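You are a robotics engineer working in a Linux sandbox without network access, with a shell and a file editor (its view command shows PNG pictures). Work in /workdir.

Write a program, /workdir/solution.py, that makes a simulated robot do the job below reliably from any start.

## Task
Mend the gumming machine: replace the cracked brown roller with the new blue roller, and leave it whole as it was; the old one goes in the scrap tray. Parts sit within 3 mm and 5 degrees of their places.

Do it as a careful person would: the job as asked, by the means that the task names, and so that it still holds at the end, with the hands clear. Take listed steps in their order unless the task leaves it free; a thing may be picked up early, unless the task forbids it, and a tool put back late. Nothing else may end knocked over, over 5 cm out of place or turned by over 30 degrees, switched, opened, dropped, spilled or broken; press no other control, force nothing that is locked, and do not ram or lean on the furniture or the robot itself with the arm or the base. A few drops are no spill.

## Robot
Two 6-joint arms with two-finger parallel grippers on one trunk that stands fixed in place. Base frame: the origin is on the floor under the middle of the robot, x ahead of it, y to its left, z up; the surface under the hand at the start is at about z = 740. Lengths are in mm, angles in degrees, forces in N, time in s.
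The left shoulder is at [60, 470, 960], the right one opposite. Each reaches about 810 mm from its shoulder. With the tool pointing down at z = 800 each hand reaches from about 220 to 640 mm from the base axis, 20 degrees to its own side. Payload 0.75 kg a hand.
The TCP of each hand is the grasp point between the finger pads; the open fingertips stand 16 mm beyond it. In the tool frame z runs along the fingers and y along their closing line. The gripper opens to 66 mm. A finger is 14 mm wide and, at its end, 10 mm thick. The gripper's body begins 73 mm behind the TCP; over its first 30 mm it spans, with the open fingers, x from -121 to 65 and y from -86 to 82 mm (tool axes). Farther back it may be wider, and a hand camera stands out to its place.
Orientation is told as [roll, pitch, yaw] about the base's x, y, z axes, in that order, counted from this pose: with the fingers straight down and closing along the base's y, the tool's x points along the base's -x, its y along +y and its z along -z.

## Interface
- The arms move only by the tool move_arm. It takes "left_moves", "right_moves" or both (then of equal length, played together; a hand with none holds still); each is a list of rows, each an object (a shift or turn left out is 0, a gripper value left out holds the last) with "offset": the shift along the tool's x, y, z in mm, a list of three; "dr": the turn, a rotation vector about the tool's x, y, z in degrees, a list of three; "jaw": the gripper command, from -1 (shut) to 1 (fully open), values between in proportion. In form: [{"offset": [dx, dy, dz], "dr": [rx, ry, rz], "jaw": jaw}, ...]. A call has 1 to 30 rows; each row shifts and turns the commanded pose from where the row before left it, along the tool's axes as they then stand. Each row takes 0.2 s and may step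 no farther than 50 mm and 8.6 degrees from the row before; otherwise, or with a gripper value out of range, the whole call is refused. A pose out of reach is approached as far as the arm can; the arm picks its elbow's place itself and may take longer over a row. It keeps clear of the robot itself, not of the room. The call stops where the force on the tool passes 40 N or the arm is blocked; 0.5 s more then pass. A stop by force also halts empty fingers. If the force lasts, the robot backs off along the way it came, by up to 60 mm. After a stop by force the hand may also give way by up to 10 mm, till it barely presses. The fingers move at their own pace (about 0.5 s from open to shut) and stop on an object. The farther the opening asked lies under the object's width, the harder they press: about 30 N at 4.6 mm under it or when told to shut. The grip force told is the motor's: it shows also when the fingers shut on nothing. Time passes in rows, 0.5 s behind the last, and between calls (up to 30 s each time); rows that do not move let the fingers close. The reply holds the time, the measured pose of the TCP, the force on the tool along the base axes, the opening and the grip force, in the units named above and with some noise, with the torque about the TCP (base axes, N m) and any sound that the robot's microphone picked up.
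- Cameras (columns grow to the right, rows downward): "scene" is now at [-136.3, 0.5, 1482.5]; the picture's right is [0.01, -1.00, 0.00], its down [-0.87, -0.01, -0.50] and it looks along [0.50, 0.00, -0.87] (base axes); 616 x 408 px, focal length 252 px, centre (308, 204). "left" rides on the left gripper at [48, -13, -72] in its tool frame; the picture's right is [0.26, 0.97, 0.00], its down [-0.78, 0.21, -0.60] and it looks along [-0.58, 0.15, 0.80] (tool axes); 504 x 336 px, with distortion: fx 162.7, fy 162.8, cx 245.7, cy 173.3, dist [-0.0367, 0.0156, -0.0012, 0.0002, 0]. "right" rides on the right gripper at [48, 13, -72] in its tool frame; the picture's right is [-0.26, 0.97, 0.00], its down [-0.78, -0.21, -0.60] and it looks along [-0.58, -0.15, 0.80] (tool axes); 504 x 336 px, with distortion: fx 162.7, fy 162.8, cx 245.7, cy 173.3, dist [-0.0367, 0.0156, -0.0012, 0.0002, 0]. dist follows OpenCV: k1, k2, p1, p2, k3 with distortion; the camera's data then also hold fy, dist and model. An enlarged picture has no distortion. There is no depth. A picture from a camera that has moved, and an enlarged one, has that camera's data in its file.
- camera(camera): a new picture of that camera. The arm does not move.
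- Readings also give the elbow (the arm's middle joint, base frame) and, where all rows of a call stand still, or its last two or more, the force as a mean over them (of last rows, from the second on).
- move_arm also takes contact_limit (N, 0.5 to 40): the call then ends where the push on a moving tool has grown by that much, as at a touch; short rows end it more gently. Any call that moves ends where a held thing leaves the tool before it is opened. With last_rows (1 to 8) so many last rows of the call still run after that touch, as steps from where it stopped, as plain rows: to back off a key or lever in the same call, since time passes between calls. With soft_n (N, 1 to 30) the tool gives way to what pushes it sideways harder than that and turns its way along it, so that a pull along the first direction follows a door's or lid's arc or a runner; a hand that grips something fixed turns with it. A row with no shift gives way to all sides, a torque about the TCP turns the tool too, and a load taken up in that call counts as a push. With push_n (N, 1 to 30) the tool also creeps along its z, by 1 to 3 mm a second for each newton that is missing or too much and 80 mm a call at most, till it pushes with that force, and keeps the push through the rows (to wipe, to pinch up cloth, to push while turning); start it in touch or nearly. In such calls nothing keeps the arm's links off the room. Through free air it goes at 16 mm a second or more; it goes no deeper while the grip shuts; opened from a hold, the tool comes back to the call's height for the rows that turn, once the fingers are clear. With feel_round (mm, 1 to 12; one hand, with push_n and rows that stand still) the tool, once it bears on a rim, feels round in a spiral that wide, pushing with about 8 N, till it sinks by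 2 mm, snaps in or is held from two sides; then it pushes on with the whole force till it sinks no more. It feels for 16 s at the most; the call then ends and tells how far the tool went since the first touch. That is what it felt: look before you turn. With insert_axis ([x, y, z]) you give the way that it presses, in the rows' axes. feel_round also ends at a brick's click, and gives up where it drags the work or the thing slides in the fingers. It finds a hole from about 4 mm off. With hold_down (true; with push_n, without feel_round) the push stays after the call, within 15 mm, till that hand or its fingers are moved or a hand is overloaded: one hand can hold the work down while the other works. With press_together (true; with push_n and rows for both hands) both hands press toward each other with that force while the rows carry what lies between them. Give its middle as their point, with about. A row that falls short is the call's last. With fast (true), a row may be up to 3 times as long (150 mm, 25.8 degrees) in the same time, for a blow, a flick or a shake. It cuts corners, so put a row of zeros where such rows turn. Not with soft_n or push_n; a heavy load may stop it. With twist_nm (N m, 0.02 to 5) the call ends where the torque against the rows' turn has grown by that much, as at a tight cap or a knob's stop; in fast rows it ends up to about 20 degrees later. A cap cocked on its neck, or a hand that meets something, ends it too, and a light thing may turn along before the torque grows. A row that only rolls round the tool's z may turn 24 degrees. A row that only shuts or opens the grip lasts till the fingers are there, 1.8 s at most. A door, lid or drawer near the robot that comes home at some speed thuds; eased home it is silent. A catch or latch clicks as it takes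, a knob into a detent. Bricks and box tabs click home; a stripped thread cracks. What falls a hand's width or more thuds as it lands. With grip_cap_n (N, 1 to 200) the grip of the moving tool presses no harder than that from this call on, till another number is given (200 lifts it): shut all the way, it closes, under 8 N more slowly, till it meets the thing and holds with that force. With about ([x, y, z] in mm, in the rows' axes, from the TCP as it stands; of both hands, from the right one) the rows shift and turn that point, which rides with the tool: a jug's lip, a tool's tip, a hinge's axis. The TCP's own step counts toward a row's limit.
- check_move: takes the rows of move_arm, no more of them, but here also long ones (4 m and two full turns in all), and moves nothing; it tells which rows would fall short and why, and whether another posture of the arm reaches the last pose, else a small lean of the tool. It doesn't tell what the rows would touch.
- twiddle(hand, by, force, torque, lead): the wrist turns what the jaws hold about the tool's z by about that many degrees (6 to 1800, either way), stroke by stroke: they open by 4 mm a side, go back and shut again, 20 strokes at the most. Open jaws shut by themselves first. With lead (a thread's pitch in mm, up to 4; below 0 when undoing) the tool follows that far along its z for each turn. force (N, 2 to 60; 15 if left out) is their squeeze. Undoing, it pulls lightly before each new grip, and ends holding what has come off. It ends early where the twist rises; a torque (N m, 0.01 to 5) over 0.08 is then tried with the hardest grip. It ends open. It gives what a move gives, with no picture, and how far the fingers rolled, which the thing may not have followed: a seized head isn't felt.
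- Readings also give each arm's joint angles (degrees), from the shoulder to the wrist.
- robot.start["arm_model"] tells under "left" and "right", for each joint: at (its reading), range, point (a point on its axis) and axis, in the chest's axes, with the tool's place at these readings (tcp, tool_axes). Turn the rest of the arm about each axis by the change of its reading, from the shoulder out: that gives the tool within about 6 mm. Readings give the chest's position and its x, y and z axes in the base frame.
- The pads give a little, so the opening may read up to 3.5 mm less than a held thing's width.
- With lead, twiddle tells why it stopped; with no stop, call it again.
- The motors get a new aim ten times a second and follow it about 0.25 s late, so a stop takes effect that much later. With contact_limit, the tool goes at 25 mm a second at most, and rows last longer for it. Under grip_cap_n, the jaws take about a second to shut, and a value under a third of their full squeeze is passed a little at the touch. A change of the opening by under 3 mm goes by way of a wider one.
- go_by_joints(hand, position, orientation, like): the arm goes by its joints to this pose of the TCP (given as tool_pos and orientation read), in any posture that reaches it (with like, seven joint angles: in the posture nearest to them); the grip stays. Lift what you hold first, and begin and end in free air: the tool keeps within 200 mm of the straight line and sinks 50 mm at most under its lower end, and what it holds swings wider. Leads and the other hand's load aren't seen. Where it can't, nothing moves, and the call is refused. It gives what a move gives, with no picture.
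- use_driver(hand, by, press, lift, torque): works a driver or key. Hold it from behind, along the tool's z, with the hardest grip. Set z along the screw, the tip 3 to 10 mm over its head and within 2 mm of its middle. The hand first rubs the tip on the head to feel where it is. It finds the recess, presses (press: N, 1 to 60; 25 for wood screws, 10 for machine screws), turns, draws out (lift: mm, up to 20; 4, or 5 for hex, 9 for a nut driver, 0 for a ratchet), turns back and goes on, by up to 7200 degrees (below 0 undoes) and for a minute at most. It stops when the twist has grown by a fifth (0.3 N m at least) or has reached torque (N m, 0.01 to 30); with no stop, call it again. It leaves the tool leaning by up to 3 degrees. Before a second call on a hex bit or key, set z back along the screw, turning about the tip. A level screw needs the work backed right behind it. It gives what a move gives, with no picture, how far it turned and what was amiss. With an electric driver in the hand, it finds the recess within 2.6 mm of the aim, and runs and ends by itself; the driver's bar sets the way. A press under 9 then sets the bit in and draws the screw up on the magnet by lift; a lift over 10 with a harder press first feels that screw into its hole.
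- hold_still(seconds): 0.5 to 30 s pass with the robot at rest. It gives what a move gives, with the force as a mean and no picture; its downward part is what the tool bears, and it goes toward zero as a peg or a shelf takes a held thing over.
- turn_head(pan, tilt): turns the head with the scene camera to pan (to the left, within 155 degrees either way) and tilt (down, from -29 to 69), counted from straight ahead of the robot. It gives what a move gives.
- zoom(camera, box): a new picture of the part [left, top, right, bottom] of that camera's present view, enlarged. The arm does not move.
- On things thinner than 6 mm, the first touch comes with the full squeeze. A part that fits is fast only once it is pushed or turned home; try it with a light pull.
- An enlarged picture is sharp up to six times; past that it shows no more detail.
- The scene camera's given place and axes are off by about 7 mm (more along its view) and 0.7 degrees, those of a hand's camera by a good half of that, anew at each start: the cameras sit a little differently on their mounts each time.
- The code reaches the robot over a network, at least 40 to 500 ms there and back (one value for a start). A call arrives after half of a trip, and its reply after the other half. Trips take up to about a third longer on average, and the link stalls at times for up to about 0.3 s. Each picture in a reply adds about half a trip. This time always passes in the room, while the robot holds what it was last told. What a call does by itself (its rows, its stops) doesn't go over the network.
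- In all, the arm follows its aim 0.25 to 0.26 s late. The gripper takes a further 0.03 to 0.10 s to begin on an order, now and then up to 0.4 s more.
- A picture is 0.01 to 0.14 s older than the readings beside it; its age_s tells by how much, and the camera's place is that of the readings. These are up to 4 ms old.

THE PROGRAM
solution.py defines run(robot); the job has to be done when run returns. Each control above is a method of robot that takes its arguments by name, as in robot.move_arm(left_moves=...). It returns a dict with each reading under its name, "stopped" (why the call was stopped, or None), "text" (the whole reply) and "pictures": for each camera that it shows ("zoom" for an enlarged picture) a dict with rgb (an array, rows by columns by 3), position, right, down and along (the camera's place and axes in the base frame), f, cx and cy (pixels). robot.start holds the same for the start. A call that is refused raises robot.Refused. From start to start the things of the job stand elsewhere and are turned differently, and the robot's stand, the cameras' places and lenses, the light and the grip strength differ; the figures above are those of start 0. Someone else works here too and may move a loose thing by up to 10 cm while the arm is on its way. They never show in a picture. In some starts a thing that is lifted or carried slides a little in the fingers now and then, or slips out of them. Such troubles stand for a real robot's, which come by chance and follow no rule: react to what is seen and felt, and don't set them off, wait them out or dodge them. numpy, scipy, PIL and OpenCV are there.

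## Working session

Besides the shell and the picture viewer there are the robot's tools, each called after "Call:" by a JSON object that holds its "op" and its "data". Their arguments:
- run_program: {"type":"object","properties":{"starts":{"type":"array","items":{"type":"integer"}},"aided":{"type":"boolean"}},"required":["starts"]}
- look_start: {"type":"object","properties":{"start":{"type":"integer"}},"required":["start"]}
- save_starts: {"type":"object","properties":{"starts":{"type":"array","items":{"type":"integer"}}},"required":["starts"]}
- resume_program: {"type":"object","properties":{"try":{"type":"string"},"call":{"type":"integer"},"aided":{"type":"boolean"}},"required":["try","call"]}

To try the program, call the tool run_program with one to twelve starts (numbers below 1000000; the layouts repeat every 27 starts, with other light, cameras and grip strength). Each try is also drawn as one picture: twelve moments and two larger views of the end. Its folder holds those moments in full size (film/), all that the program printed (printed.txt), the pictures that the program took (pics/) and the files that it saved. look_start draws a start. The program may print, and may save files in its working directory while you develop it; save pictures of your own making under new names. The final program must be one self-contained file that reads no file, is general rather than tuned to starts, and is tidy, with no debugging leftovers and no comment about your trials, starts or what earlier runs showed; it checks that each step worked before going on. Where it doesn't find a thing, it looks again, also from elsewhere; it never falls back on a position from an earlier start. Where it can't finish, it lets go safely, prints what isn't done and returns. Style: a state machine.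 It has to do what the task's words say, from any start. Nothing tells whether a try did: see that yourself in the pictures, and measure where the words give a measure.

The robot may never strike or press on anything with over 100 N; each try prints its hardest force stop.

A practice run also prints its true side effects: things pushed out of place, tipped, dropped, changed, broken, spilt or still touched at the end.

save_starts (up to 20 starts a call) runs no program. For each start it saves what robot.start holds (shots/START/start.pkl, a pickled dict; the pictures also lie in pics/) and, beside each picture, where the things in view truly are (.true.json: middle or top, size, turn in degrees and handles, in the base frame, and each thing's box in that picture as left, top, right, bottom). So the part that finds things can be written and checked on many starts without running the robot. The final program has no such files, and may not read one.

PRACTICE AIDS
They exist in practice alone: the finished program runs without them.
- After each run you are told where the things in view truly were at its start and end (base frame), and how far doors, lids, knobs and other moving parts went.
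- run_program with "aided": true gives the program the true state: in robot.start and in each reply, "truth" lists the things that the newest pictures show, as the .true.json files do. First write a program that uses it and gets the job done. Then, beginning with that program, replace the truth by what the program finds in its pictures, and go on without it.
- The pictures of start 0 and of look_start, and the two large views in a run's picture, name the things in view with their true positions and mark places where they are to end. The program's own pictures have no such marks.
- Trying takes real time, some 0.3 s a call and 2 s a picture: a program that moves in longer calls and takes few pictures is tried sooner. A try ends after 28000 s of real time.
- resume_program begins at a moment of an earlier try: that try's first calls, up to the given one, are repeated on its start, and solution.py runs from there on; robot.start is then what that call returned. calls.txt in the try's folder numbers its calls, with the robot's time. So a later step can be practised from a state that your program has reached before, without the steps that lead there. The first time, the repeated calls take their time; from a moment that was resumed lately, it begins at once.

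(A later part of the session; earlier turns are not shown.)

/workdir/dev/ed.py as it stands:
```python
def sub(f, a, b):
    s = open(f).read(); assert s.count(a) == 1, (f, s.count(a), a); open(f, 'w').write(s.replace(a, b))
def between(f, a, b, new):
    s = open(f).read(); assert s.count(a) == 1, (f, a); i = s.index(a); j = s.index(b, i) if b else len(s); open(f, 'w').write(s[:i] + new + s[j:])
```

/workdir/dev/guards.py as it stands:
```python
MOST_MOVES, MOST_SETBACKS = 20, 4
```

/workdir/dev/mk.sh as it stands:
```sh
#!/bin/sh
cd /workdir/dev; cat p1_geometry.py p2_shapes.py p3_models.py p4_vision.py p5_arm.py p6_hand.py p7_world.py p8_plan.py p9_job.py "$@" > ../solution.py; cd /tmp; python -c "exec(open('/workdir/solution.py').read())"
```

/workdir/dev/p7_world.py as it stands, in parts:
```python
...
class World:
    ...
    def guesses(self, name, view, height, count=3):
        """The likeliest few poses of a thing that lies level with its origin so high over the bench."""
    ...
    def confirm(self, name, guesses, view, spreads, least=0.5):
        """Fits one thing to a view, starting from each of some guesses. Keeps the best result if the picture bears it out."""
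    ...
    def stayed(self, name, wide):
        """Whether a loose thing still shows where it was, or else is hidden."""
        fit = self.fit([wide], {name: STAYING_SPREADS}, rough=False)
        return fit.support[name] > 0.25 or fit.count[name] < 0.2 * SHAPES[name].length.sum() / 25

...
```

View /workdir/pics/sheet.png

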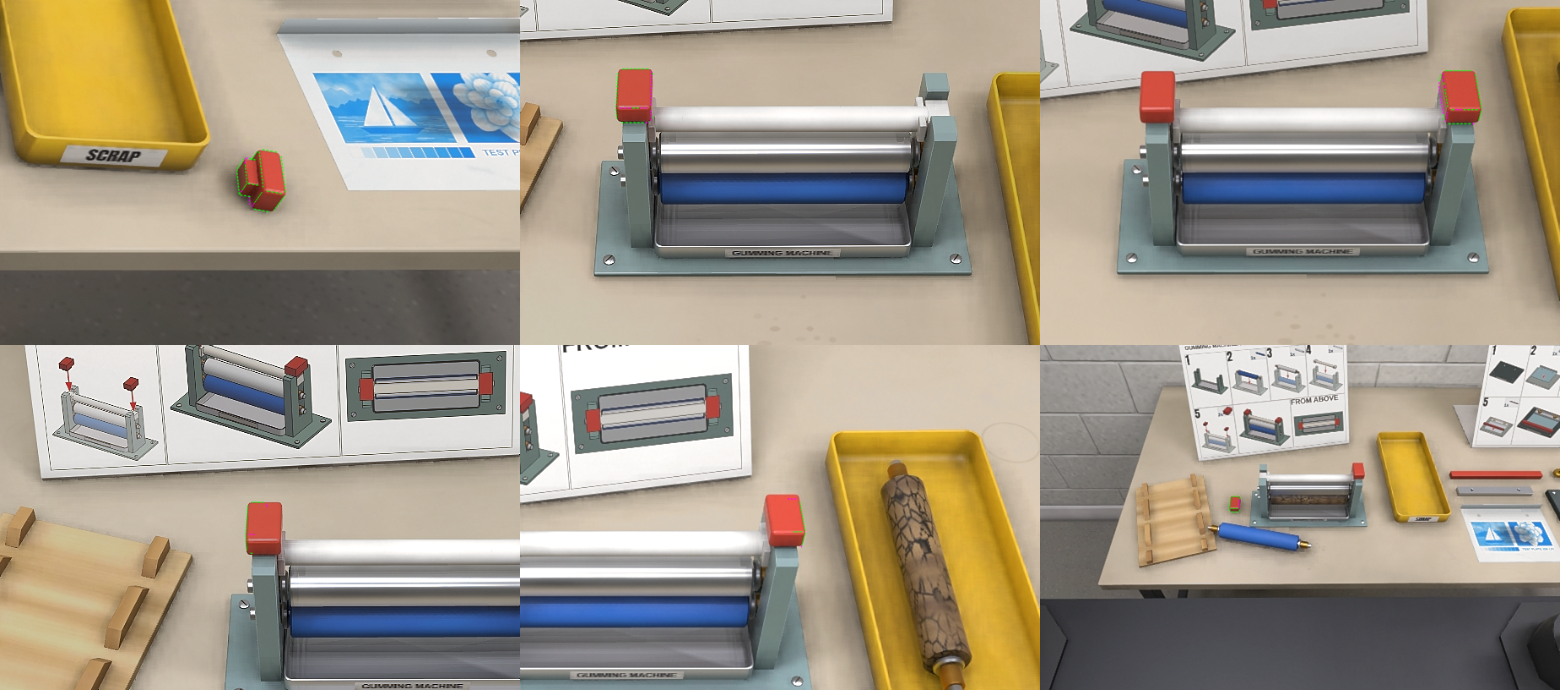

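```bash
cd /workdir/dev; python - <<'E'
from ed import *
between('p7_world.py', '    def confirm(', '    def stayed(', '''    def confirm(self, name, guesses, view, spreads, least=0.5):
        """Fits one thing to a view, starting from each of some guesses. Of the results that the picture bears out,
        it keeps the one that explains the most."""
        before, fits = self.poses.get(name), []
        for seed, guess in itertools.product(range(2), guesses):
            if not fits or len(guesses) > 1:
                self.poses[name] = guess
                fit = self.fit([view], {name: spreads}, seed=seed)
                fits += [fit] * int(fit.support[name] > least)
        self.poses[name] = max(fits, key=lambda f: f.count[name] * (f.support[name] - 0.3)).frames[name] if fits else before
        if self.poses[name] is None:
            del self.poses[name]
        return bool(fits)

''')
E
./mk.sh devlog.py guards.py
```

```text
(no output)
```

Call:
{"op": "run_program", "data": {"starts": [8,9,10,11,13,14,15,16,17,18,19,27], "aided": true}}

```text
start 8: the program ran to its end; ended at 770 s after 547 calls; force stops 0; side effects: none; picture: runs/019_start8/film.png
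truly, at the start (base frame, mm): new blue roller middle [351.0, 90.0, 758.0], turned 107.0 degrees; steel roller middle [452.0, 45.0, 819.0], turned -90.0 degrees; gum pipe middle [452.0, 45.0, 853.0], turned -90.0 degrees; keeper cap middle [452.0, 150.0, 874.0], turned -90.0 degrees; keeper cap middle [452.0, -60.0, 874.0], turned -90.0 degrees; cracked brown roller middle [452.0, 45.0, 786.0], turned -90.0 degrees; scrap top [416.0, -224.0, 744.0], turned -92.0 degrees; scrap tray middle [416.0, -224.0, 757.0], turned -92.0 degrees; roller rest middle [437.0, 373.0, 750.0], turned -80.0 degrees
truly, at the end (base frame, mm): new blue roller middle [452.0, 46.0, 786.0], turned 90.0 degrees; steel roller middle [452.0, 46.0, 819.0], turned -90.0 degrees; gum pipe middle [452.0, 45.0, 853.0], turned -90.0 degrees; keeper cap middle [452.0, 150.0, 874.0], turned -90.0 degrees; keeper cap middle [452.0, -60.0, 874.0], turned -90.0 degrees; cracked brown roller middle [419.0, -224.0, 762.0], turned -2.0 degrees; scrap top [416.0, -223.0, 744.0], turned -92.0 degrees; test plate middle [377.0, -433.0, 749.0], turned -90.0 degrees; roller rest middle [437.0, 373.0, 750.0], turned -80.0 degrees; head clamp bar middle [502.0, -433.0, 746.0], turned -90.0 degrees; scrap tray middle [416.0, -223.0, 757.0], turned -92.0 degrees; tail clamp bar middle [557.0, -455.0, 747.0], turned -90.0 degrees
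The machine is whole again with the blue roller in it, and the brown one is in the scrap tray.
calls 547 cpu 139

start 9: the program ran to its end; ended at 689 s after 477 calls; force stops 0; side effects: none; picture: runs/019_start9/film.png
truly, at the start (base frame, mm): new blue roller middle [425.0, 198.0, 767.0], turned -18.0 degrees; steel roller middle [452.0, -55.0, 819.0], turned -90.0 degrees; gum pipe middle [452.0, -55.0, 853.0], turned -90.0 degrees; keeper cap middle [452.0, 50.0, 874.0], turned -90.0 degrees; keeper cap middle [452.0, -160.0, 874.0], turned -90.0 degrees; cracked brown roller middle [452.0, -55.0, 786.0], turned -90.0 degrees; scrap top [517.0, -299.0, 744.0], turned -107.0 degrees; roller rest middle [446.0, 228.0, 750.0], turned -108.0 degrees; scrap tray middle [517.0, -299.0, 757.0], turned -107.0 degrees; leaflet middle [756.0, 42.0, 873.0], turned -92.0 degrees; test plate middle [377.0, -533.0, 749.0], turned -90.0 degrees
truly, at the end (base frame, mm): new blue roller middle [452.0, -56.0, 786.0], turned -90.0 degrees; steel roller middle [452.0, -54.0, 818.0], turned -90.0 degrees; gum pipe middle [452.0, -55.0, 853.0], turned -90.0 degrees; keeper cap middle [296.0, 154.0, 752.0], turned -90.0 degrees; keeper cap middle [452.0, -398.0, 752.0], turned -90.0 degrees; cracked brown roller middle [516.0, -287.0, 762.0], turned 163.0 degrees; scrap top [517.0, -299.0, 744.0], turned -107.0 degrees; test plate middle [377.0, -533.0, 749.0], turned -90.0 degrees; head clamp bar middle [502.0, -533.0, 746.0], turned -90.0 degrees; roller rest middle [446.0, 227.0, 750.0], turned -108.0 degrees
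lift: stopped in row 8 (left hand): the held thing left the tool; the commanded pose is now the measured one
reach: the left cap isn't where it was
choose: no way is free to go on with the left cap
choose: no way is free to go on with the left cap
Not done: the left cap, the right cap
calls 477 cpu 145

start 10: the program ran to its end; ended at 751 s after 567 calls; force stops 0; side effects: none; picture: runs/019_start10/film.png
truly, at the start (base frame, mm): new blue roller middle [397.0, 302.0, 767.0], turned -15.0 degrees; steel roller middle [452.0, -5.0, 819.0], turned -90.0 degrees; gum pipe middle [452.0, -5.0, 853.0], turned -90.0 degrees; keeper cap middle [452.0, 100.0, 874.0], turned -90.0 degrees; keeper cap middle [452.0, -110.0, 874.0], turned -90.0 degrees; cracked brown roller middle [452.0, -5.0, 786.0], turned -90.0 degrees; scrap top [492.0, -292.0, 744.0], turned -87.0 degrees; roller rest middle [433.0, 293.0, 750.0], turned -112.0 degrees; scrap tray middle [492.0, -292.0, 757.0], turned -87.0 degrees; leaflet middle [695.0, 55.0, 873.0], turned -92.0 degrees
truly, at the end (base frame, mm): new blue roller middle [452.0, -5.0, 786.0], turned -90.0 degrees; steel roller middle [452.0, -4.0, 818.0], turned -90.0 degrees; gum pipe middle [452.0, -4.0, 853.0], turned -90.0 degrees; keeper cap middle [452.0, 100.0, 875.0], turned -90.0 degrees; keeper cap middle [452.0, -110.0, 874.0], turned -90.0 degrees; cracked brown roller middle [491.0, -289.0, 762.0], turned -177.0 degrees; scrap top [493.0, -291.0, 744.0], turned -87.0 degrees; test plate middle [377.0, -483.0, 749.0], turned -90.0 degrees; head clamp bar middle [502.0, -483.0, 746.0], turned -90.0 degrees; roller rest middle [433.0, 293.0, 750.0], turned -112.0 degrees; scrap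 tray middle [493.0, -291.0, 757.0], turned -87.0 degrees
The machine is whole again with the blue roller in it, and the brown one is in the scrap tray.
calls 567 cpu 159

start 11: the program ran to its end; ended at 980 s after 568 calls; force stops 0; side effects: none; picture: runs/019_start11/film.png
truly, at the start (base frame, mm): new blue roller middle [469.0, 263.0, 767.0], turned -11.0 degrees; steel roller middle [452.0, -55.0, 819.0], turned -90.0 degrees; gum pipe middle [452.0, -55.0, 853.0], turned -90.0 degrees; keeper cap middle [452.0, 50.0, 874.0], turned -90.0 degrees; keeper cap middle [452.0, -160.0, 874.0], turned -90.0 degrees; cracked brown roller middle [452.0, -55.0, 786.0], turned -90.0 degrees; scrap top [430.0, -303.0, 744.0], turned -82.0 degrees; roller rest middle [448.0, 261.0, 750.0], turned -97.0 degrees; scrap tray middle [430.0, -303.0, 757.0], turned -82.0 degrees
truly, at the end (base frame, mm): new blue roller middle [452.0, -54.0, 786.0], turned -90.0 degrees; steel roller middle [452.0, -54.0, 818.0], turned -90.0 degrees; gum pipe middle [452.0, -56.0, 853.0], turned -90.0 degrees; keeper cap middle [452.0, 50.0, 874.0], turned -90.0 degrees; keeper cap middle [452.0, -160.0, 874.0], turned -90.0 degrees; cracked brown roller middle [427.0, -302.0, 762.0], turned -171.0 degrees; scrap top [431.0, -303.0, 744.0], turned -82.0 degrees; test plate middle [377.0, -533.0, 749.0], turned -90.0 degrees; scrap tray middle [431.0, -303.0, 757.0], turned -82.0 degrees; head clamp bar middle [502.0, -533.0, 746.0], turned -90.0 degrees; roller rest middle [448.0, 262.0, 750.0], turned -97.0 degrees; tail clamp bar middle [557.0, -555.0, 747.0], turned -90.0 degrees
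The machine is whole again with the blue roller in it, and the brown one is in the scrap tray.
calls 568 cpu 159

start 13: the program ran to its end; ended at 888 s after 602 calls; force stops 0; side effects: none; picture: runs/019_start13/film.png
truly, at the start (base frame, mm): new blue roller middle [388.0, 167.0, 767.0], turned -156.0 degrees; steel roller middle [452.0, -105.0, 819.0], turned -90.0 degrees; gum pipe middle [452.0, -105.0, 853.0], turned -90.0 degrees; keeper cap middle [452.0, 0.0, 874.0], turned -90.0 degrees; keeper cap middle [452.0, -210.0, 874.0], turned -90.0 degrees; cracked brown roller middle [452.0, -105.0, 786.0], turned -90.0 degrees; scrap top [454.0, -395.0, 744.0], turned -88.0 degrees; roller rest middle [412.0, 149.0, 750.0], turned -72.0 degrees; scrap tray middle [454.0, -395.0, 757.0], turned -88.0 degrees
truly, at the end (base frame, mm): new blue roller middle [452.0, -106.0, 786.0], turned 90.0 degrees; steel roller middle [452.0, -104.0, 818.0], turned -90.0 degrees; gum pipe middle [452.0, -104.0, 853.0], turned -90.0 degrees; keeper cap middle [452.0, 0.0, 874.0], turned -90.0 degrees; keeper cap middle [452.0, -210.0, 874.0], turned 90.0 degrees; cracked brown roller middle [452.0, -382.0, 762.0], turned -178.0 degrees; scrap top [456.0, -394.0, 744.0], turned -88.0 degrees; test plate middle [377.0, -583.0, 749.0], turned -90.0 degrees; scrap tray middle [456.0, -394.0, 757.0], turned -88.0 degrees; head clamp bar middle [502.0, -583.0, 746.0], turned -90.0 degrees
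choose: no way is free to go on with the brown roller
reach: the right cap isn't where it was
The machine is whole again with the blue roller in it, and the brown one is in the scrap tray.
calls 602 cpu 197

start 14: the program ran to its end; ended at 728 s after 546 calls; force stops 0; side effects: none; picture: runs/019_start14/film.png
truly, at the start (base frame, mm): new blue roller middle [521.0, 183.0, 758.0], turned -156.0 degrees; steel roller middle [452.0, -5.0, 819.0], turned -90.0 degrees; gum pipe middle [452.0, -5.0, 853.0], turned -90.0 degrees; keeper cap middle [452.0, 100.0, 874.0], turned -90.0 degrees; keeper cap middle [452.0, -110.0, 874.0], turned -90.0 degrees; cracked brown roller middle [452.0, -5.0, 786.0], turned -90.0 degrees; scrap top [430.0, -256.0, 744.0], turned -104.0 degrees; scrap tray middle [430.0, -256.0, 757.0], turned -104.0 degrees; roller rest middle [426.0, 291.0, 750.0], turned -75.0 degrees
truly, at the end (base frame, mm): new blue roller middle [451.0, -4.0, 786.0], turned 90.0 degrees; steel roller middle [452.0, -4.0, 818.0], turned -90.0 degrees; gum pipe middle [452.0, -5.0, 853.0], turned -90.0 degrees; keeper cap middle [452.0, 100.0, 874.0], turned -90.0 degrees; keeper cap middle [452.0, -110.0, 874.0], turned -90.0 degrees; cracked brown roller middle [431.0, -256.0, 762.0], turned -14.0 degrees; scrap top [431.0, -255.0, 744.0], turned -104.0 degrees; test plate middle [377.0, -483.0, 749.0], turned -90.0 degrees; head clamp bar middle [502.0, -483.0, 746.0], turned -90.0 degrees; roller rest middle [427.0, 292.0, 750.0], turned -75.0 degrees; scrap tray middle [431.0, -255.0, 757.0], turned -104.0 degrees; tail clamp bar middle [557.0, -505.0, 747.0], turned -90.0 degrees
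The machine is whole again with the blue roller in it, and the brown one is in the scrap tray.
calls 546 cpu 144

start 15: the program ran to its end; ended at 527 s after 320 calls; force stops 0; side effects: none; picture: runs/019_start15/film.png
truly, at the start (base frame, mm): new blue roller middle [343.0, -39.0, 761.0], turned -117.0 degrees; steel roller middle [452.0, -155.0, 819.0], turned -90.0 degrees; gum pipe middle [452.0, -155.0, 853.0], turned -90.0 degrees; keeper cap middle [452.0, -50.0, 874.0], turned -90.0 degrees; keeper cap middle [452.0, -260.0, 874.0], turned -90.0 degrees; cracked brown roller middle [452.0, -155.0, 786.0], turned -90.0 degrees; scrap top [440.0, -378.0, 744.0], turned -94.0 degrees; roller rest middle [443.0, 118.0, 750.0], turned -106.0 degrees; scrap tray middle [440.0, -378.0, 757.0], turned -94.0 degrees; test plate middle [377.0, -633.0, 749.0], turned -90.0 degrees
truly, at the end (base frame, mm): new blue roller middle [452.0, -156.0, 786.0], turned -90.0 degrees; steel roller middle [309.0, 158.0, 755.0], turned -99.0 degrees; gum pipe middle [333.0, -186.0, 749.0], turned -109.0 degrees; keeper cap middle [315.0, 27.0, 752.0], turned -60.0 degrees; keeper cap middle [302.0, -486.0, 752.0], turned -29.0 degrees; cracked brown roller middle [441.0, -387.0, 762.0], turned -4.0 degrees; scrap top [440.0, -378.0, 744.0], turned -94.0 degrees; scrap tray middle [440.0, -378.0, 757.0], turned -94.0 degrees; test plate middle [377.0, -633.0, 749.0], turned -90.0 degrees; head clamp bar middle [502.0, -633.0, 746.0], turned -90.0 degrees
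choose: no way is free to go on with the steel roller
choose: no way is free to go on with the steel roller
choose: no way is free to go on with the steel roller
choose: no way is free to go on with the steel roller
Not done: the steel roller, the pipe, the left cap, the right cap
calls 320 cpu 98

start 16: the program ran to its end; ended at 138 s after 58 calls; force stops 0; side effects: none; picture: runs/019_start16/film.png
truly, at the start (base frame, mm): new blue roller middle [419.0, 235.0, 770.0], turned -106.0 degrees; steel roller middle [452.0, -105.0, 819.0], turned -90.0 degrees; gum pipe middle [452.0, -105.0, 853.0], turned -90.0 degrees; keeper cap middle [452.0, 0.0, 874.0], turned -90.0 degrees; keeper cap middle [452.0, -210.0, 874.0], turned -90.0 degrees; cracked brown roller middle [452.0, -105.0, 786.0], turned -90.0 degrees; scrap top [450.0, -352.0, 744.0], turned -91.0 degrees; roller rest middle [491.0, 214.0, 750.0], turned -106.0 degrees; scrap tray middle [450.0, -352.0, 757.0], turned -91.0 degrees
truly, at the end (base frame, mm): new blue roller middle [419.0, 235.0, 770.0], turned -106.0 degrees; steel roller middle [452.0, -105.0, 819.0], turned -90.0 degrees; gum pipe middle [452.0, -105.0, 853.0], turned -90.0 degrees; keeper cap middle [452.0, 0.0, 874.0], turned -90.0 degrees; keeper cap middle [452.0, -210.0, 874.0], turned -90.0 degrees; cracked brown roller middle [452.0, -105.0, 786.0], turned -90.0 degrees; scrap top [450.0, -352.0, 744.0], turned -91.0 degrees; test plate middle [377.0, -583.0, 749.0], turned -90.0 degrees; scrap tray middle [450.0, -352.0, 757.0], turned -91.0 degrees; head clamp bar middle [502.0, -583.0, 746.0], turned -90.0 degrees
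calibrate: the left camera doesn't make out its fingers and the machine
calibrate: the left camera doesn't make out its fingers and the machine
calibrate: the left camera doesn't make out its fingers and the machine
calibrate: the left camera doesn't make out its fingers and the machine
Not done: the brown roller, the blue roller, the steel roller, the pipe, the left cap, the right cap
calls 58 cpu 57

start 17: the program ran to its end; ended at 949 s after 700 calls; force stops 0; side effects: none; picture: runs/019_start17/film.png
truly, at the start (base frame, mm): new blue roller middle [452.0, 314.0, 767.0], turned 175.0 degrees; steel roller middle [402.0, -5.0, 819.0], turned -90.0 degrees; gum pipe middle [402.0, -5.0, 853.0], turned -90.0 degrees; keeper cap middle [402.0, 100.0, 874.0], turned -90.0 degrees; keeper cap middle [402.0, -110.0, 874.0], turned -90.0 degrees; cracked brown roller middle [402.0, -5.0, 786.0], turned -90.0 degrees; scrap top [413.0, -282.0, 744.0], turned -90.0 degrees; scrap tray middle [413.0, -282.0, 757.0], turned -90.0 degrees; roller rest middle [421.0, 308.0, 750.0], turned -96.0 degrees; test plate middle [327.0, -483.0, 749.0], turned -90.0 degrees; leaflet middle [710.0, 47.0, 873.0], turned -81.0 degrees
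truly, at the end (base frame, mm): new blue roller middle [402.0, -5.0, 786.0], turned 90.0 degrees; steel roller middle [402.0, -4.0, 819.0], turned -90.0 degrees; gum pipe middle [402.0, -4.0, 853.0], turned -90.0 degrees; keeper cap middle [402.0, 100.0, 874.0], turned -90.0 degrees; keeper cap middle [402.0, -110.0, 874.0], turned -90.0 degrees; cracked brown roller middle [410.0, -269.0, 762.0], turned 179.0 degrees; scrap top [414.0, -282.0, 744.0], turned -90.0 degrees; test plate middle [327.0, -483.0, 749.0], turned -90.0 degrees; head clamp bar middle [452.0, -483.0, 746.0], turned -90.0 degrees; roller rest middle [421.0, 309.0, 750.0], turned -96.0 degrees; scrap tray middle [414.0, -282.0, 757.0], turned -90.0 degrees; tail clamp bar middle [507.0, -505.0, 747.0], turned -90.0 degrees
insert: the pipe doesn't go in
The machine is whole again with the blue roller in it, and the brown one is in the scrap tray.
calls 700 cpu 193

start 18: the program ran to its end; ended at 238 s after 128 calls; force stops 0; side effects: none; picture: runs/019_start18/film.png
truly, at the start (base frame, mm): new blue roller middle [454.0, 225.0, 767.0], turned 24.0 degrees; steel roller middle [452.0, -5.0, 819.0], turned -90.0 degrees; gum pipe middle [452.0, -5.0, 853.0], turned -90.0 degrees; keeper cap middle [452.0, 100.0, 874.0], turned -90.0 degrees; keeper cap middle [452.0, -110.0, 874.0], turned -90.0 degrees; cracked brown roller middle [452.0, -5.0, 786.0], turned -90.0 degrees; scrap top [500.0, -231.0, 744.0], turned -92.0 degrees; scrap tray middle [500.0, -231.0, 757.0], turned -92.0 degrees; test plate middle [377.0, -483.0, 749.0], turned -90.0 degrees; head clamp bar middle [502.0, -483.0, 746.0], turned -90.0 degrees; roller rest middle [470.0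, 246.0, 750.0], turned -73.0 degrees; tail clamp bar middle [557.0, -505.0, 747.0], turned -90.0 degrees
truly, at the end (base frame, mm): new blue roller middle [450.0, 234.0, 767.0], turned 24.0 degrees; steel roller middle [452.0, -5.0, 819.0], turned -90.0 degrees; gum pipe middle [453.0, 123.0, 838.0], turned -93.0 degrees; keeper cap middle [313.0, 146.0, 752.0], turned -119.0 degrees; keeper cap middle [462.0, -335.0, 752.0], turned -90.0 degrees; cracked brown roller middle [452.0, -5.0, 786.0], turned -90.0 degrees; scrap top [500.0, -231.0, 744.0], turned -92.0 degrees; test plate middle [377.0, -483.0, 749.0], turned -90.0 degrees; head clamp bar middle [502.0, -483.0, 746.0], turned -90.0 degrees; tail clamp bar middle [557.0, -505.0, 747.0], turned -90.0 degrees; roller rest middle [470.0, 246.0, 750.0], turned -73.0 degrees
carry: stopped in row 12 (left hand): the held thing left the tool; the commanded pose is now the measured one
choose: no way is free to go on with the pipe
choose: no way is free to go on with the pipe
choose: no way is free to go on with the pipe
Not done: the brown roller, the blue roller, the pipe, the left cap, the right cap
calls 128 cpu 95

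start 19: the program ran to its end; ended at 854 s after 518 calls; force stops 0; side effects: none; picture: runs/019_start19/film.png
truly, at the start (base frame, mm): new blue roller middle [367.0, 178.0, 770.0], turned -74.0 degrees; steel roller middle [452.0, -105.0, 819.0], turned -90.0 degrees; gum pipe middle [452.0, -105.0, 853.0], turned -90.0 degrees; keeper cap middle [452.0, 0.0, 874.0], turned -90.0 degrees; keeper cap middle [452.0, -210.0, 874.0], turned -90.0 degrees; cracked brown roller middle [452.0, -105.0, 786.0], turned -90.0 degrees; scrap top [441.0, -331.0, 744.0], turned -90.0 degrees; scrap tray middle [441.0, -331.0, 757.0], turned -90.0 degrees; roller rest middle [440.0, 198.0, 750.0], turned -74.0 degrees; test plate middle [377.0, -583.0, 749.0], turned -90.0 degrees
truly, at the end (base frame, mm): new blue roller middle [452.0, -105.0, 786.0], turned 90.0 degrees; steel roller middle [452.0, -104.0, 819.0], turned -90.0 degrees; gum pipe middle [452.0, -104.0, 853.0], turned -90.0 degrees; keeper cap middle [452.0, 0.0, 874.0], turned -90.0 degrees; keeper cap middle [452.0, -210.0, 874.0], turned -90.0 degrees; cracked brown roller middle [442.0, -341.0, 762.0], turned 0.0 degrees; scrap top [442.0, -331.0, 744.0], turned -90.0 degrees; test plate middle [377.0, -583.0, 749.0], turned -90.0 degrees; scrap tray middle [442.0, -331.0, 757.0], turned -90.0 degrees; head clamp bar middle [502.0, -583.0, 746.0], turned -90.0 degrees
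The machine is whole again with the blue roller in it, and the brown one is in the scrap tray.
calls 518 cpu 149

start 27: the program ran to its end; ended at 783 s after 549 calls; force stops 0; side effects: none; picture: runs/019_start27/film.png
truly, at the start (base frame, mm): new blue roller middle [527.0, 152.0, 770.0], turned -99.0 degrees; steel roller middle [552.0, -155.0, 819.0], turned -90.0 degrees; gum pipe middle [552.0, -155.0, 853.0], turned -90.0 degrees; keeper cap middle [552.0, -50.0, 874.0], turned -90.0 degrees; keeper cap middle [552.0, -260.0, 874.0], turned -90.0 degrees; cracked brown roller middle [552.0, -155.0, 786.0], turned -90.0 degrees; scrap top [560.0, -373.0, 744.0], turned -95.0 degrees; roller rest middle [601.0, 141.0, 750.0], turned -99.0 degrees; scrap tray middle [560.0, -373.0, 757.0], turned -95.0 degrees
truly, at the end (base frame, mm): new blue roller middle [553.0, -154.0, 786.0], turned -90.0 degrees; steel roller middle [552.0, -154.0, 818.0], turned -90.0 degrees; gum pipe middle [552.0, -154.0, 853.0], turned -90.0 degrees; keeper cap middle [552.0, -50.0, 874.0], turned -90.0 degrees; keeper cap middle [552.0, -260.0, 874.0], turned -90.0 degrees; cracked brown roller middle [557.0, -360.0, 762.0], turned 175.0 degrees; scrap top [561.0, -373.0, 744.0], turned -95.0 degrees; test plate middle [477.0, -633.0, 749.0], turned -90.0 degrees
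The machine is whole again with the blue roller in it, and the brown one is in the scrap tray.
calls 549 cpu 150
```

```bash
cd /workdir/dev; ls; wc -l p*.py devlog.py guards.py; cat mk.sh lg.sh
```

```text
a12.py
a13.py
a14.py
a15.py
a16.py
a17.py
a18.py
a19.py
a20.py
a21.py
a22.py
a23.py
a24.py
a25.py
a26.py
a27.py
a28.py
a29.py
a30.py
a31.py
a32.py
a33.py
a34.py
a35.py
a36.py
an11.py
an7.py
armdata.py
base.py
bundle.py
devlog.py
ed.py
exp10.py
exp8.py
fit0.py
fit_finger.py
fs.py
guards.py
kin.py
lg.sh
maps.py
mk.sh
models0.py
off.py
off2.py
old
p1_geometry.py
p2_shapes.py
p3_models.py
p4_vision.py
p5_arm.py
p6_hand.py
p7_world.py
p8_plan.py
p9_job.py
sheet.py
stop_choose.py
top.py
util.py
    75 p1_geometry.py
   116 p2_shapes.py
   120 p3_models.py
   274 p4_vision.py
   164 p5_arm.py
   163 p6_hand.py
   400 p7_world.py
   207 p8_plan.py
   325 p9_job.py
    92 devlog.py
     1 guards.py
  1937 total
#!/bin/sh
cd /workdir/dev; cat p1_geometry.py p2_shapes.py p3_models.py p4_vision.py p5_arm.py p6_hand.py p7_world.py p8_plan.py p9_job.py "$@" > ../solution.py; cd /tmp; python -c "exec(open('/workdir/solution.py').read())"
#!/bin/sh
# lg.sh run start : the state lines of a log
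grep -E "^[0-9]+ ([A-Z]| move)" /workdir/runs/$(printf %03d $1)_start$2/log.txt | sed -E "s/\('([a-z ]+)', '([a-z]+)'\)//; s/ +/ /g" | awk '/CHOOSE|SETBACK|STOP/{printf "\n"} /GRASP|LIFT|CARRY|RELEASE|HEARD|CHOOSE/{next} {printf "%s| ", $0}' | cut -c1-330
```

```bash
cd /workdir/dev; cat p1_geometry.py p2_shapes.py p3_models.py
```

```text
import itertools
from collections import namedtuple

import cv2
import numpy as np
from scipy import linalg, ndimage
from scipy.spatial.transform import Rotation

X, Y, Z = np.eye(3)


# ---------------------------------------------------------------- poses (4 x 4 matrices, mm and degrees)

def unit(v):
    v = np.asarray(v, float)
    return v / np.maximum(np.linalg.norm(v, axis=-1, keepdims=True), 1e-12)


def turn(rotvec):
    return cv2.Rodrigues(np.radians(np.asarray(rotvec, float)))[0]


def rotvec(R):
    return Rotation.from_matrix(R[:3, :3]).as_rotvec(degrees=True)


def pose(p=(0, 0, 0), R=np.eye(3)):
    T = np.eye(4)
    T[:3, :3], T[:3, 3] = R, p
    return T


def step(x):
    """The pose for three shifts and a rotation vector."""
    return pose(x[:3], turn(x[3:6]))


def unstep(T):
    return np.r_[T[:3, 3], rotvec(T)]


def inv(T):
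    return pose(-T[:3, :3].T @ T[:3, 3], T[:3, :3].T)


def apply(T, points):
    return np.asarray(points, float) @ T[:3, :3].T + T[:3, 3]


def shifted(T, shift):
    T = T.copy()
    T[..., :3, 3] += shift
    return T


def gap(A, B):
    """The shift and the turn from one pose to another, in the base's axes."""
    return np.r_[B[:3, 3] - A[:3, 3], rotvec(B[:3, :3] @ A[:3, :3].T)]


def bridged(A, gap_):
    return pose(A[:3, 3] + gap_[:3], turn(gap_[3:6]) @ A[:3, :3])


def flat(x, y, z, yaw):
    return pose((x, y, z), turn(Z * yaw))


def yaw_of(T):
    """The heading of a thing whose length lies along its y."""
    return float(np.degrees(np.arctan2(-T[0, 1], T[1, 1])))


def wrap(angle, period=360):
    return (angle + period / 2) % period - period / 2


# ---------------------------------------------------------------- shapes

class Solid:
    """A convex piece of one material: its bounding planes, and its edges as
    (end, end, rounding, normal of one face, normal of the other, faces meet in a visible crease)."""

    def __init__(self, material, normals, offsets, edges, corners):
        self.material, self.edges, self.corners = material, edges, np.array(corners, float)
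        self.normals, self.offsets = np.array(normals, float), np.array(offsets, float)


def loft(material, low, high, rounding=0.0):
    """The convex solid between two outlines with the same number of corners."""
    low, high = np.array(low, float), np.array(high, float)
    count, middle = len(low), (low.mean(0) + high.mean(0)) / 2
    anchors = np.vstack([low, low[0], high[0]])
    normals = unit(np.vstack([np.cross(np.roll(low, -1, 0) - low, high - low),
                              *[np.cross(ring[1] - ring[0], ring[2] - ring[1]) for ring in (low, high)]]))
    normals *= np.sign(np.sum(normals * (anchors - middle), 1, keepdims=True))
    offsets = np.sum(normals * anchors, 1)

    def corner(side, end):
        faces = [(side - 1) % count, side % count, count + end]
        return np.linalg.solve(normals[faces], offsets[faces] - rounding)

    edges = []
    for i in range(count):
        edges.append((corner(i, 0), corner(i, 1), rounding, normals[i], normals[(i - 1) % count], True))
        edges += [(corner(i, end), corner(i + 1, end), rounding, normals[i], normals[count + end], True)
                  for end in (0, 1)]
    if rounding:
        bevels = unit([edge[3] + edge[4] for edge in edges])
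        normals, offsets = [*normals, *bevels], [*offsets, *(np.sum(bevels * [edge[0] for edge in edges], 1) + rounding)]
    return Solid(material, normals, offsets, edges, [*low, *high])


def prism(material, outline, y0, y1, rounding=0.0):
    """A convex outline in x and z, drawn out along y."""
    return loft(material, *[[(x, y, z) for x, z in outline] for y in (y0, y1)], rounding)


def box(material, x0, x1, y0, y1, z0, z1, rounding=0.0):
    return prism(material, [(x0, z0), (x1, z0), (x1, z1), (x0, z1)], y0, y1, rounding)


def cylinder(material, radius, y0, y1, rounding=0.0):
    """A cylinder round the y axis."""
    y0, y1 = sorted((y0, y1))
    angles = np.arange(16) * np.pi / 8
    spokes = np.c_[np.cos(angles), 0 * angles, np.sin(angles)]
    edges = [(Y * (y0 + 2), Y * (y1 - 2), radius, side * Y, 0 * Y, False) for side in (1, -1)]
    for a, b in zip(spokes, np.roll(spokes, -1, 0)):
        reach = (radius - rounding) * 1.015
        for y, face in ((y0 + rounding, -Y), (y1 - rounding, Y)):
            edges.append((a * reach + Y * y, b * reach + Y * y, rounding, unit(a + b), face, False))
    return Solid(material, [*spokes, -Y, Y], [*[radius * 0.985] * 16, -y0, y1], edges,
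                 [*(spokes * radius + Y * y0), *(spokes * radius + Y * y1)])


class Shape:
    """Solids that move as one, with points spread along their edges."""

    def __init__(self, solids, spacing=5.0):
        self.solids = solids
        self.corners = np.vstack([s.corners for s in solids])
        rows, self.material = [], []
        for solid in solids:
            for a, b, rounding, n1, n2, crease in solid.edges:
                length = np.linalg.norm(b - a)
                count = int(np.ceil(length / spacing))
                for t in (np.arange(count) + 0.5) / count:
                    rows.append([*(a + t * (b - a)), *unit(b - a), *n1, *n2, rounding, length / count, crease])
                    self.material.append(solid.material)
        rows = np.array(rows).reshape(-1, 15)
        self.point, self.tangent, self.n1, self.n2 = np.split(rows[:, :12], 4, 1)
        self.rounding, self.length, self.crease = rows[:, 12], rows[:, 13], rows[:, 14] > 0
        self.material = np.array(self.material)
        self.seam = np.zeros(len(rows), bool)
        for solid in solids:
            def inside(a, b):
                return np.all((self.point + 0.2 * (a * self.n1 + b * self.n2)) @ solid.normals.T < solid.offsets, 1)
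            self.seam |= (self.material == solid.material) & self.crease & (inside(1, -1) | inside(-1, 1)) & ~inside(1, 1)

    def outline(self, eye):
        """Edge points as they show from the eye: which ones, where, their outward direction, and
        whether they lie on the solid's outline (else on a crease)."""
        sight = eye - self.point
        round_ = ~self.n2.any(1)
        across = unit(np.cross(self.tangent, sight))
        toward = sight - self.tangent * np.sum(sight * self.tangent, 1, keepdims=True)
        front1, front2 = np.sum(self.n1 * sight, 1) > 0, np.sum(self.n2 * sight, 1) > 0
        rim = round_ | (front1 != front2)
        side = np.where(round_, self.n1[:, 1], np.sum(across * (self.n1 + self.n2), 1))
        across *= np.where(side < 0, -1, 1)[:, None]
        sine = np.minimum(self.rounding / np.linalg.norm(toward, axis=1), 0.99)[:, None]
        bulge = np.where(rim[:, None], across * np.sqrt(1 - sine ** 2) + unit(toward) * sine, unit(self.n1 + self.n2))
        shown = np.flatnonzero((rim | (front1 & front2 & self.crease)) & ~self.seam)
        return shown, (self.point + bulge * self.rounding[:, None])[shown], across[shown], rim[shown]

    def hits(self, eye, rays):
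        """For each ray from the eye: how far along it the shape is met (inf if not), and the material there."""
        nearest, material = np.full(len(rays), np.inf), np.full(len(rays), '', 'U8')
        for solid in self.solids:
            rate = rays @ solid.normals.T
            rate[np.abs(rate) < 1e-9] = 1e-9
            t = (solid.offsets - solid.normals @ eye) / rate
            enter, leave = np.where(rate < 0, t, -np.inf).max(1), np.where(rate > 0, t, np.inf).min(1)
            met = (enter < leave) & (enter > 0) & (enter < nearest)
            nearest[met], material[met] = enter[met], solid.material
        return nearest, material

    def distance(self, points):
        """A lower bound on how far each point lies outside the shape."""
        return np.min([(points @ s.normals.T - s.offsets).max(-1) for s in self.solids], 0)


# ---------------------------------------------------------------- the things of the job (each with its length along y)

BOTH = (1, -1)
POST_TOP = 130.0
NOTCHES = (-75, 0, 75)


def machine():
    pan = box('metal', -47, 47, -94, 94, 6, 20)
    pan.edges = []
    solids = [box('green', -55, 55, -139.5, 139.5, 0, 6, 0.8), pan]
    post = [(11.75, 6), (32, 6), (32, POST_TOP - 4), (28, POST_TOP), (12.75, POST_TOP), (11.75, POST_TOP - 1)]
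    for end in BOTH:
        solids.append(box('green', -8.75, 8.75, end * 97, end * 113, 6, 38))
        for side in BOTH:
            solids.append(prism('green', [(side * x, z) for x, z in post], end * 97, end * 113))
            solids.append(box('green', side * 8.75, side * 11.75, end * 97, end * 113, 6, 104))
    return Shape(solids)


def roller(material, radius):
    solids = [cylinder(material, radius, -89.5, 89.5, 1.5)]
    for end in BOTH:
        solids += [cylinder('chrome', 11.5, end * 89.5, end * 93), cylinder('brass', 8, end * 93, end * 113),
                   cylinder('metal', 5, end * 113, end * 120)]
    return Shape(solids)


def pipe():
    solids = [cylinder('white', 9, -91.5, 91.5)]
    for end in BOTH:
        solids += [box('white', -14, 14, end * 91.5, end * 95.5, -9, 9), box('white', -11, 11, end * 97, end * 113, -9, 9)]
    return Shape(solids)


def cap():
    return Shape([box('red', -19, 19, -12, 12, -4, 12, 2.5), box('red', -11.3, 11.3, -7, 7, -12, -4)], 3)


def roller_rest():
    solids = [box('wood', -115, 115, -85, 85, 0, 8)]
    for side, end in itertools.product(BOTH, BOTH):
        for block in ((4.5, 70.5, 59, 16), (79.5, 115, 115, 91)):
            solids.append(prism('wood', [(side * x, z) for x, z in zip(block, (8, 8, 21, 21))], end * 54, end * 66))
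    return Shape(solids)


def tray():
    floor, walls = box('yellow', -61, 61, -141, 141, 0, 4), []
    for side in BOTH:
        walls += [box('yellow', side * 60, side * 63, -133, 133, 0, 33.5), box('yellow', -53, 53, side * 140, side * 143, 0, 33.5)]
    corners = [loft('yellow', *[np.array([(62, 132, z), (63, 137, z), (57, 143, z), (52, 142, z)]) * (side, end, 1) for z in (0, 33.5)])
               for side, end in itertools.product(BOTH, BOTH)]
    for solid in (floor, *corners):
        solid.edges = []
    for wall in walls:
        wall.edges = [e for e in wall.edges if np.linalg.norm(e[0] - e[1]) > 50 and np.any(np.abs(e[0][:2]) > (62, 142))]
    return Shape([floor, *corners, *walls])


SHAPES = {'machine': machine(), 'tray': tray(), 'rest': roller_rest(), 'brown roller': roller('brown', 18),
          'blue roller': roller('blue', 18), 'steel roller': roller('metal', 15), 'pipe': pipe(),
          'left cap': cap(), 'right cap': cap()}

# A part's kind, its place in the machine, its width between the pads, its middle's height over its foot, its weight.
Part = namedtuple('Part', 'kind seat width foot weight')
PARTS = {'brown roller': Part('roller', pose((0, 0, 46)), 36, 18, 2.5),
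         'blue roller': Part('roller', pose((0, 0, 46)), 36, 18, 2.5),
         'steel roller': Part('roller', pose((0, 0, 79)), 30, 15, 4.5),
         'pipe': Part('pipe', pose((0, 0, 113)), 18, 9, 0.5),
         'left cap': Part('cap', pose((0, 105, 134)), 38, 12, 0.1),
         'right cap': Part('cap', pose((0, -105, 134)), 38, 12, 0.1)}


def grid(xs, ys, zs):
    return np.array(list(itertools.product(xs, ys, zs)), float)


def marks(name):
    """What tells a thing from afar: materials, each with its weight, points that show it and points beside that don't."""
    if name == 'machine':
        return [('red', 0.5, grid([0], (-105, 105), [140]), grid((-50, 50), (-140, -70, 70, 140), [140])),
                ('green', 0.5, np.vstack([grid([-32], (-105, 105), (30, 70, 110)), grid([-45], (-127, 127), [6])]),
                 np.vstack([grid([-75], (-120, 0, 120), [0]), grid([-40], (-160, 160), [0])]))]
    if name in ('tray', 'rest'):
        material, x, y, z = ('yellow', 65, 145, 20) if name == 'tray' else ('wood', 115, 85, 8)
        xs, ys = np.linspace(15 - x, x - 15, 4), np.linspace(15 - y, y - 15, 4)
        return [(material, 1, grid(xs, ys, [z]), np.vstack([grid((-x - 22, x + 22), ys, [z]), grid(xs, (-y - 22, y + 22), [z])]))]
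    if PARTS[name].kind == 'cap':
        return [('red', 1, grid((-8, 8), (-3, 3), [4]), np.vstack([grid((-34, 34), [0], [4]), grid((-14, 14), (-28, 28), [4])]))]
    ys, beside = np.linspace(-78, 78, 7), PARTS[name].width * 0.6 + 10
    material = SHAPES[name].solids[0].material.replace('metal', 'white')
    body = (material, 0.7, grid([0], ys, [0]), np.vstack([grid((-beside, beside), ys, [0]), grid((-3, 3), (-132, 132), [0])]))
    bushes = ('brass', 0.3, grid([0], (-103, 103), [0]), grid((-22, 22), (-103, 103), [0]))
    return [body] if name == 'pipe' else [body, bushes]


def finger_tip(side):
    """The last 30 mm of a finger as the hand's camera sees it; its pad lies at y = 0."""
    tip = loft('black', [(8, 0, 15.7), (-1.9, 0, 15.7), (-1.9, side * 1.5, 15.7), (8, side * 1.5, 15.7)],
               [(14, side * 3, -14), (-12.5, side * 3, -14), (-12.5, side * 15, -14), (14, side * 15, -14)])
    tip.edges = [(*edge[:5], False) for edge in tip.edges if max(edge[0][2], edge[1][2]) > 0]
    return Shape([tip], 1.0)


def finger(side):
    return Shape([finger_tip(side).solids[0],
                  loft('black', [(14, side * 3, -14), (-12.5, side * 3, -14), (-12.5, side * 15, -14), (14, side * 15, -14)],
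                       [(26, side * 12, -73), (-26, side * 12, -73), (-26, side * 45, -73), (26, side * 45, -73)])])


def gripper_body(sign):
    return Shape([box('black', -28, 28, -86, 86, -102, -73), box('black', -121, -28, -24, 24, -135, -80),
                  box('black', 42, 66, sign * 13 - 11, sign * 13 + 11, -90, -68), box('black', -32, 32, -32, 32, -230, -102)])


FINGERS = {side: finger(side) for side in BOTH}
BODIES = {'left': gripper_body(-1), 'right': gripper_body(1)}
```

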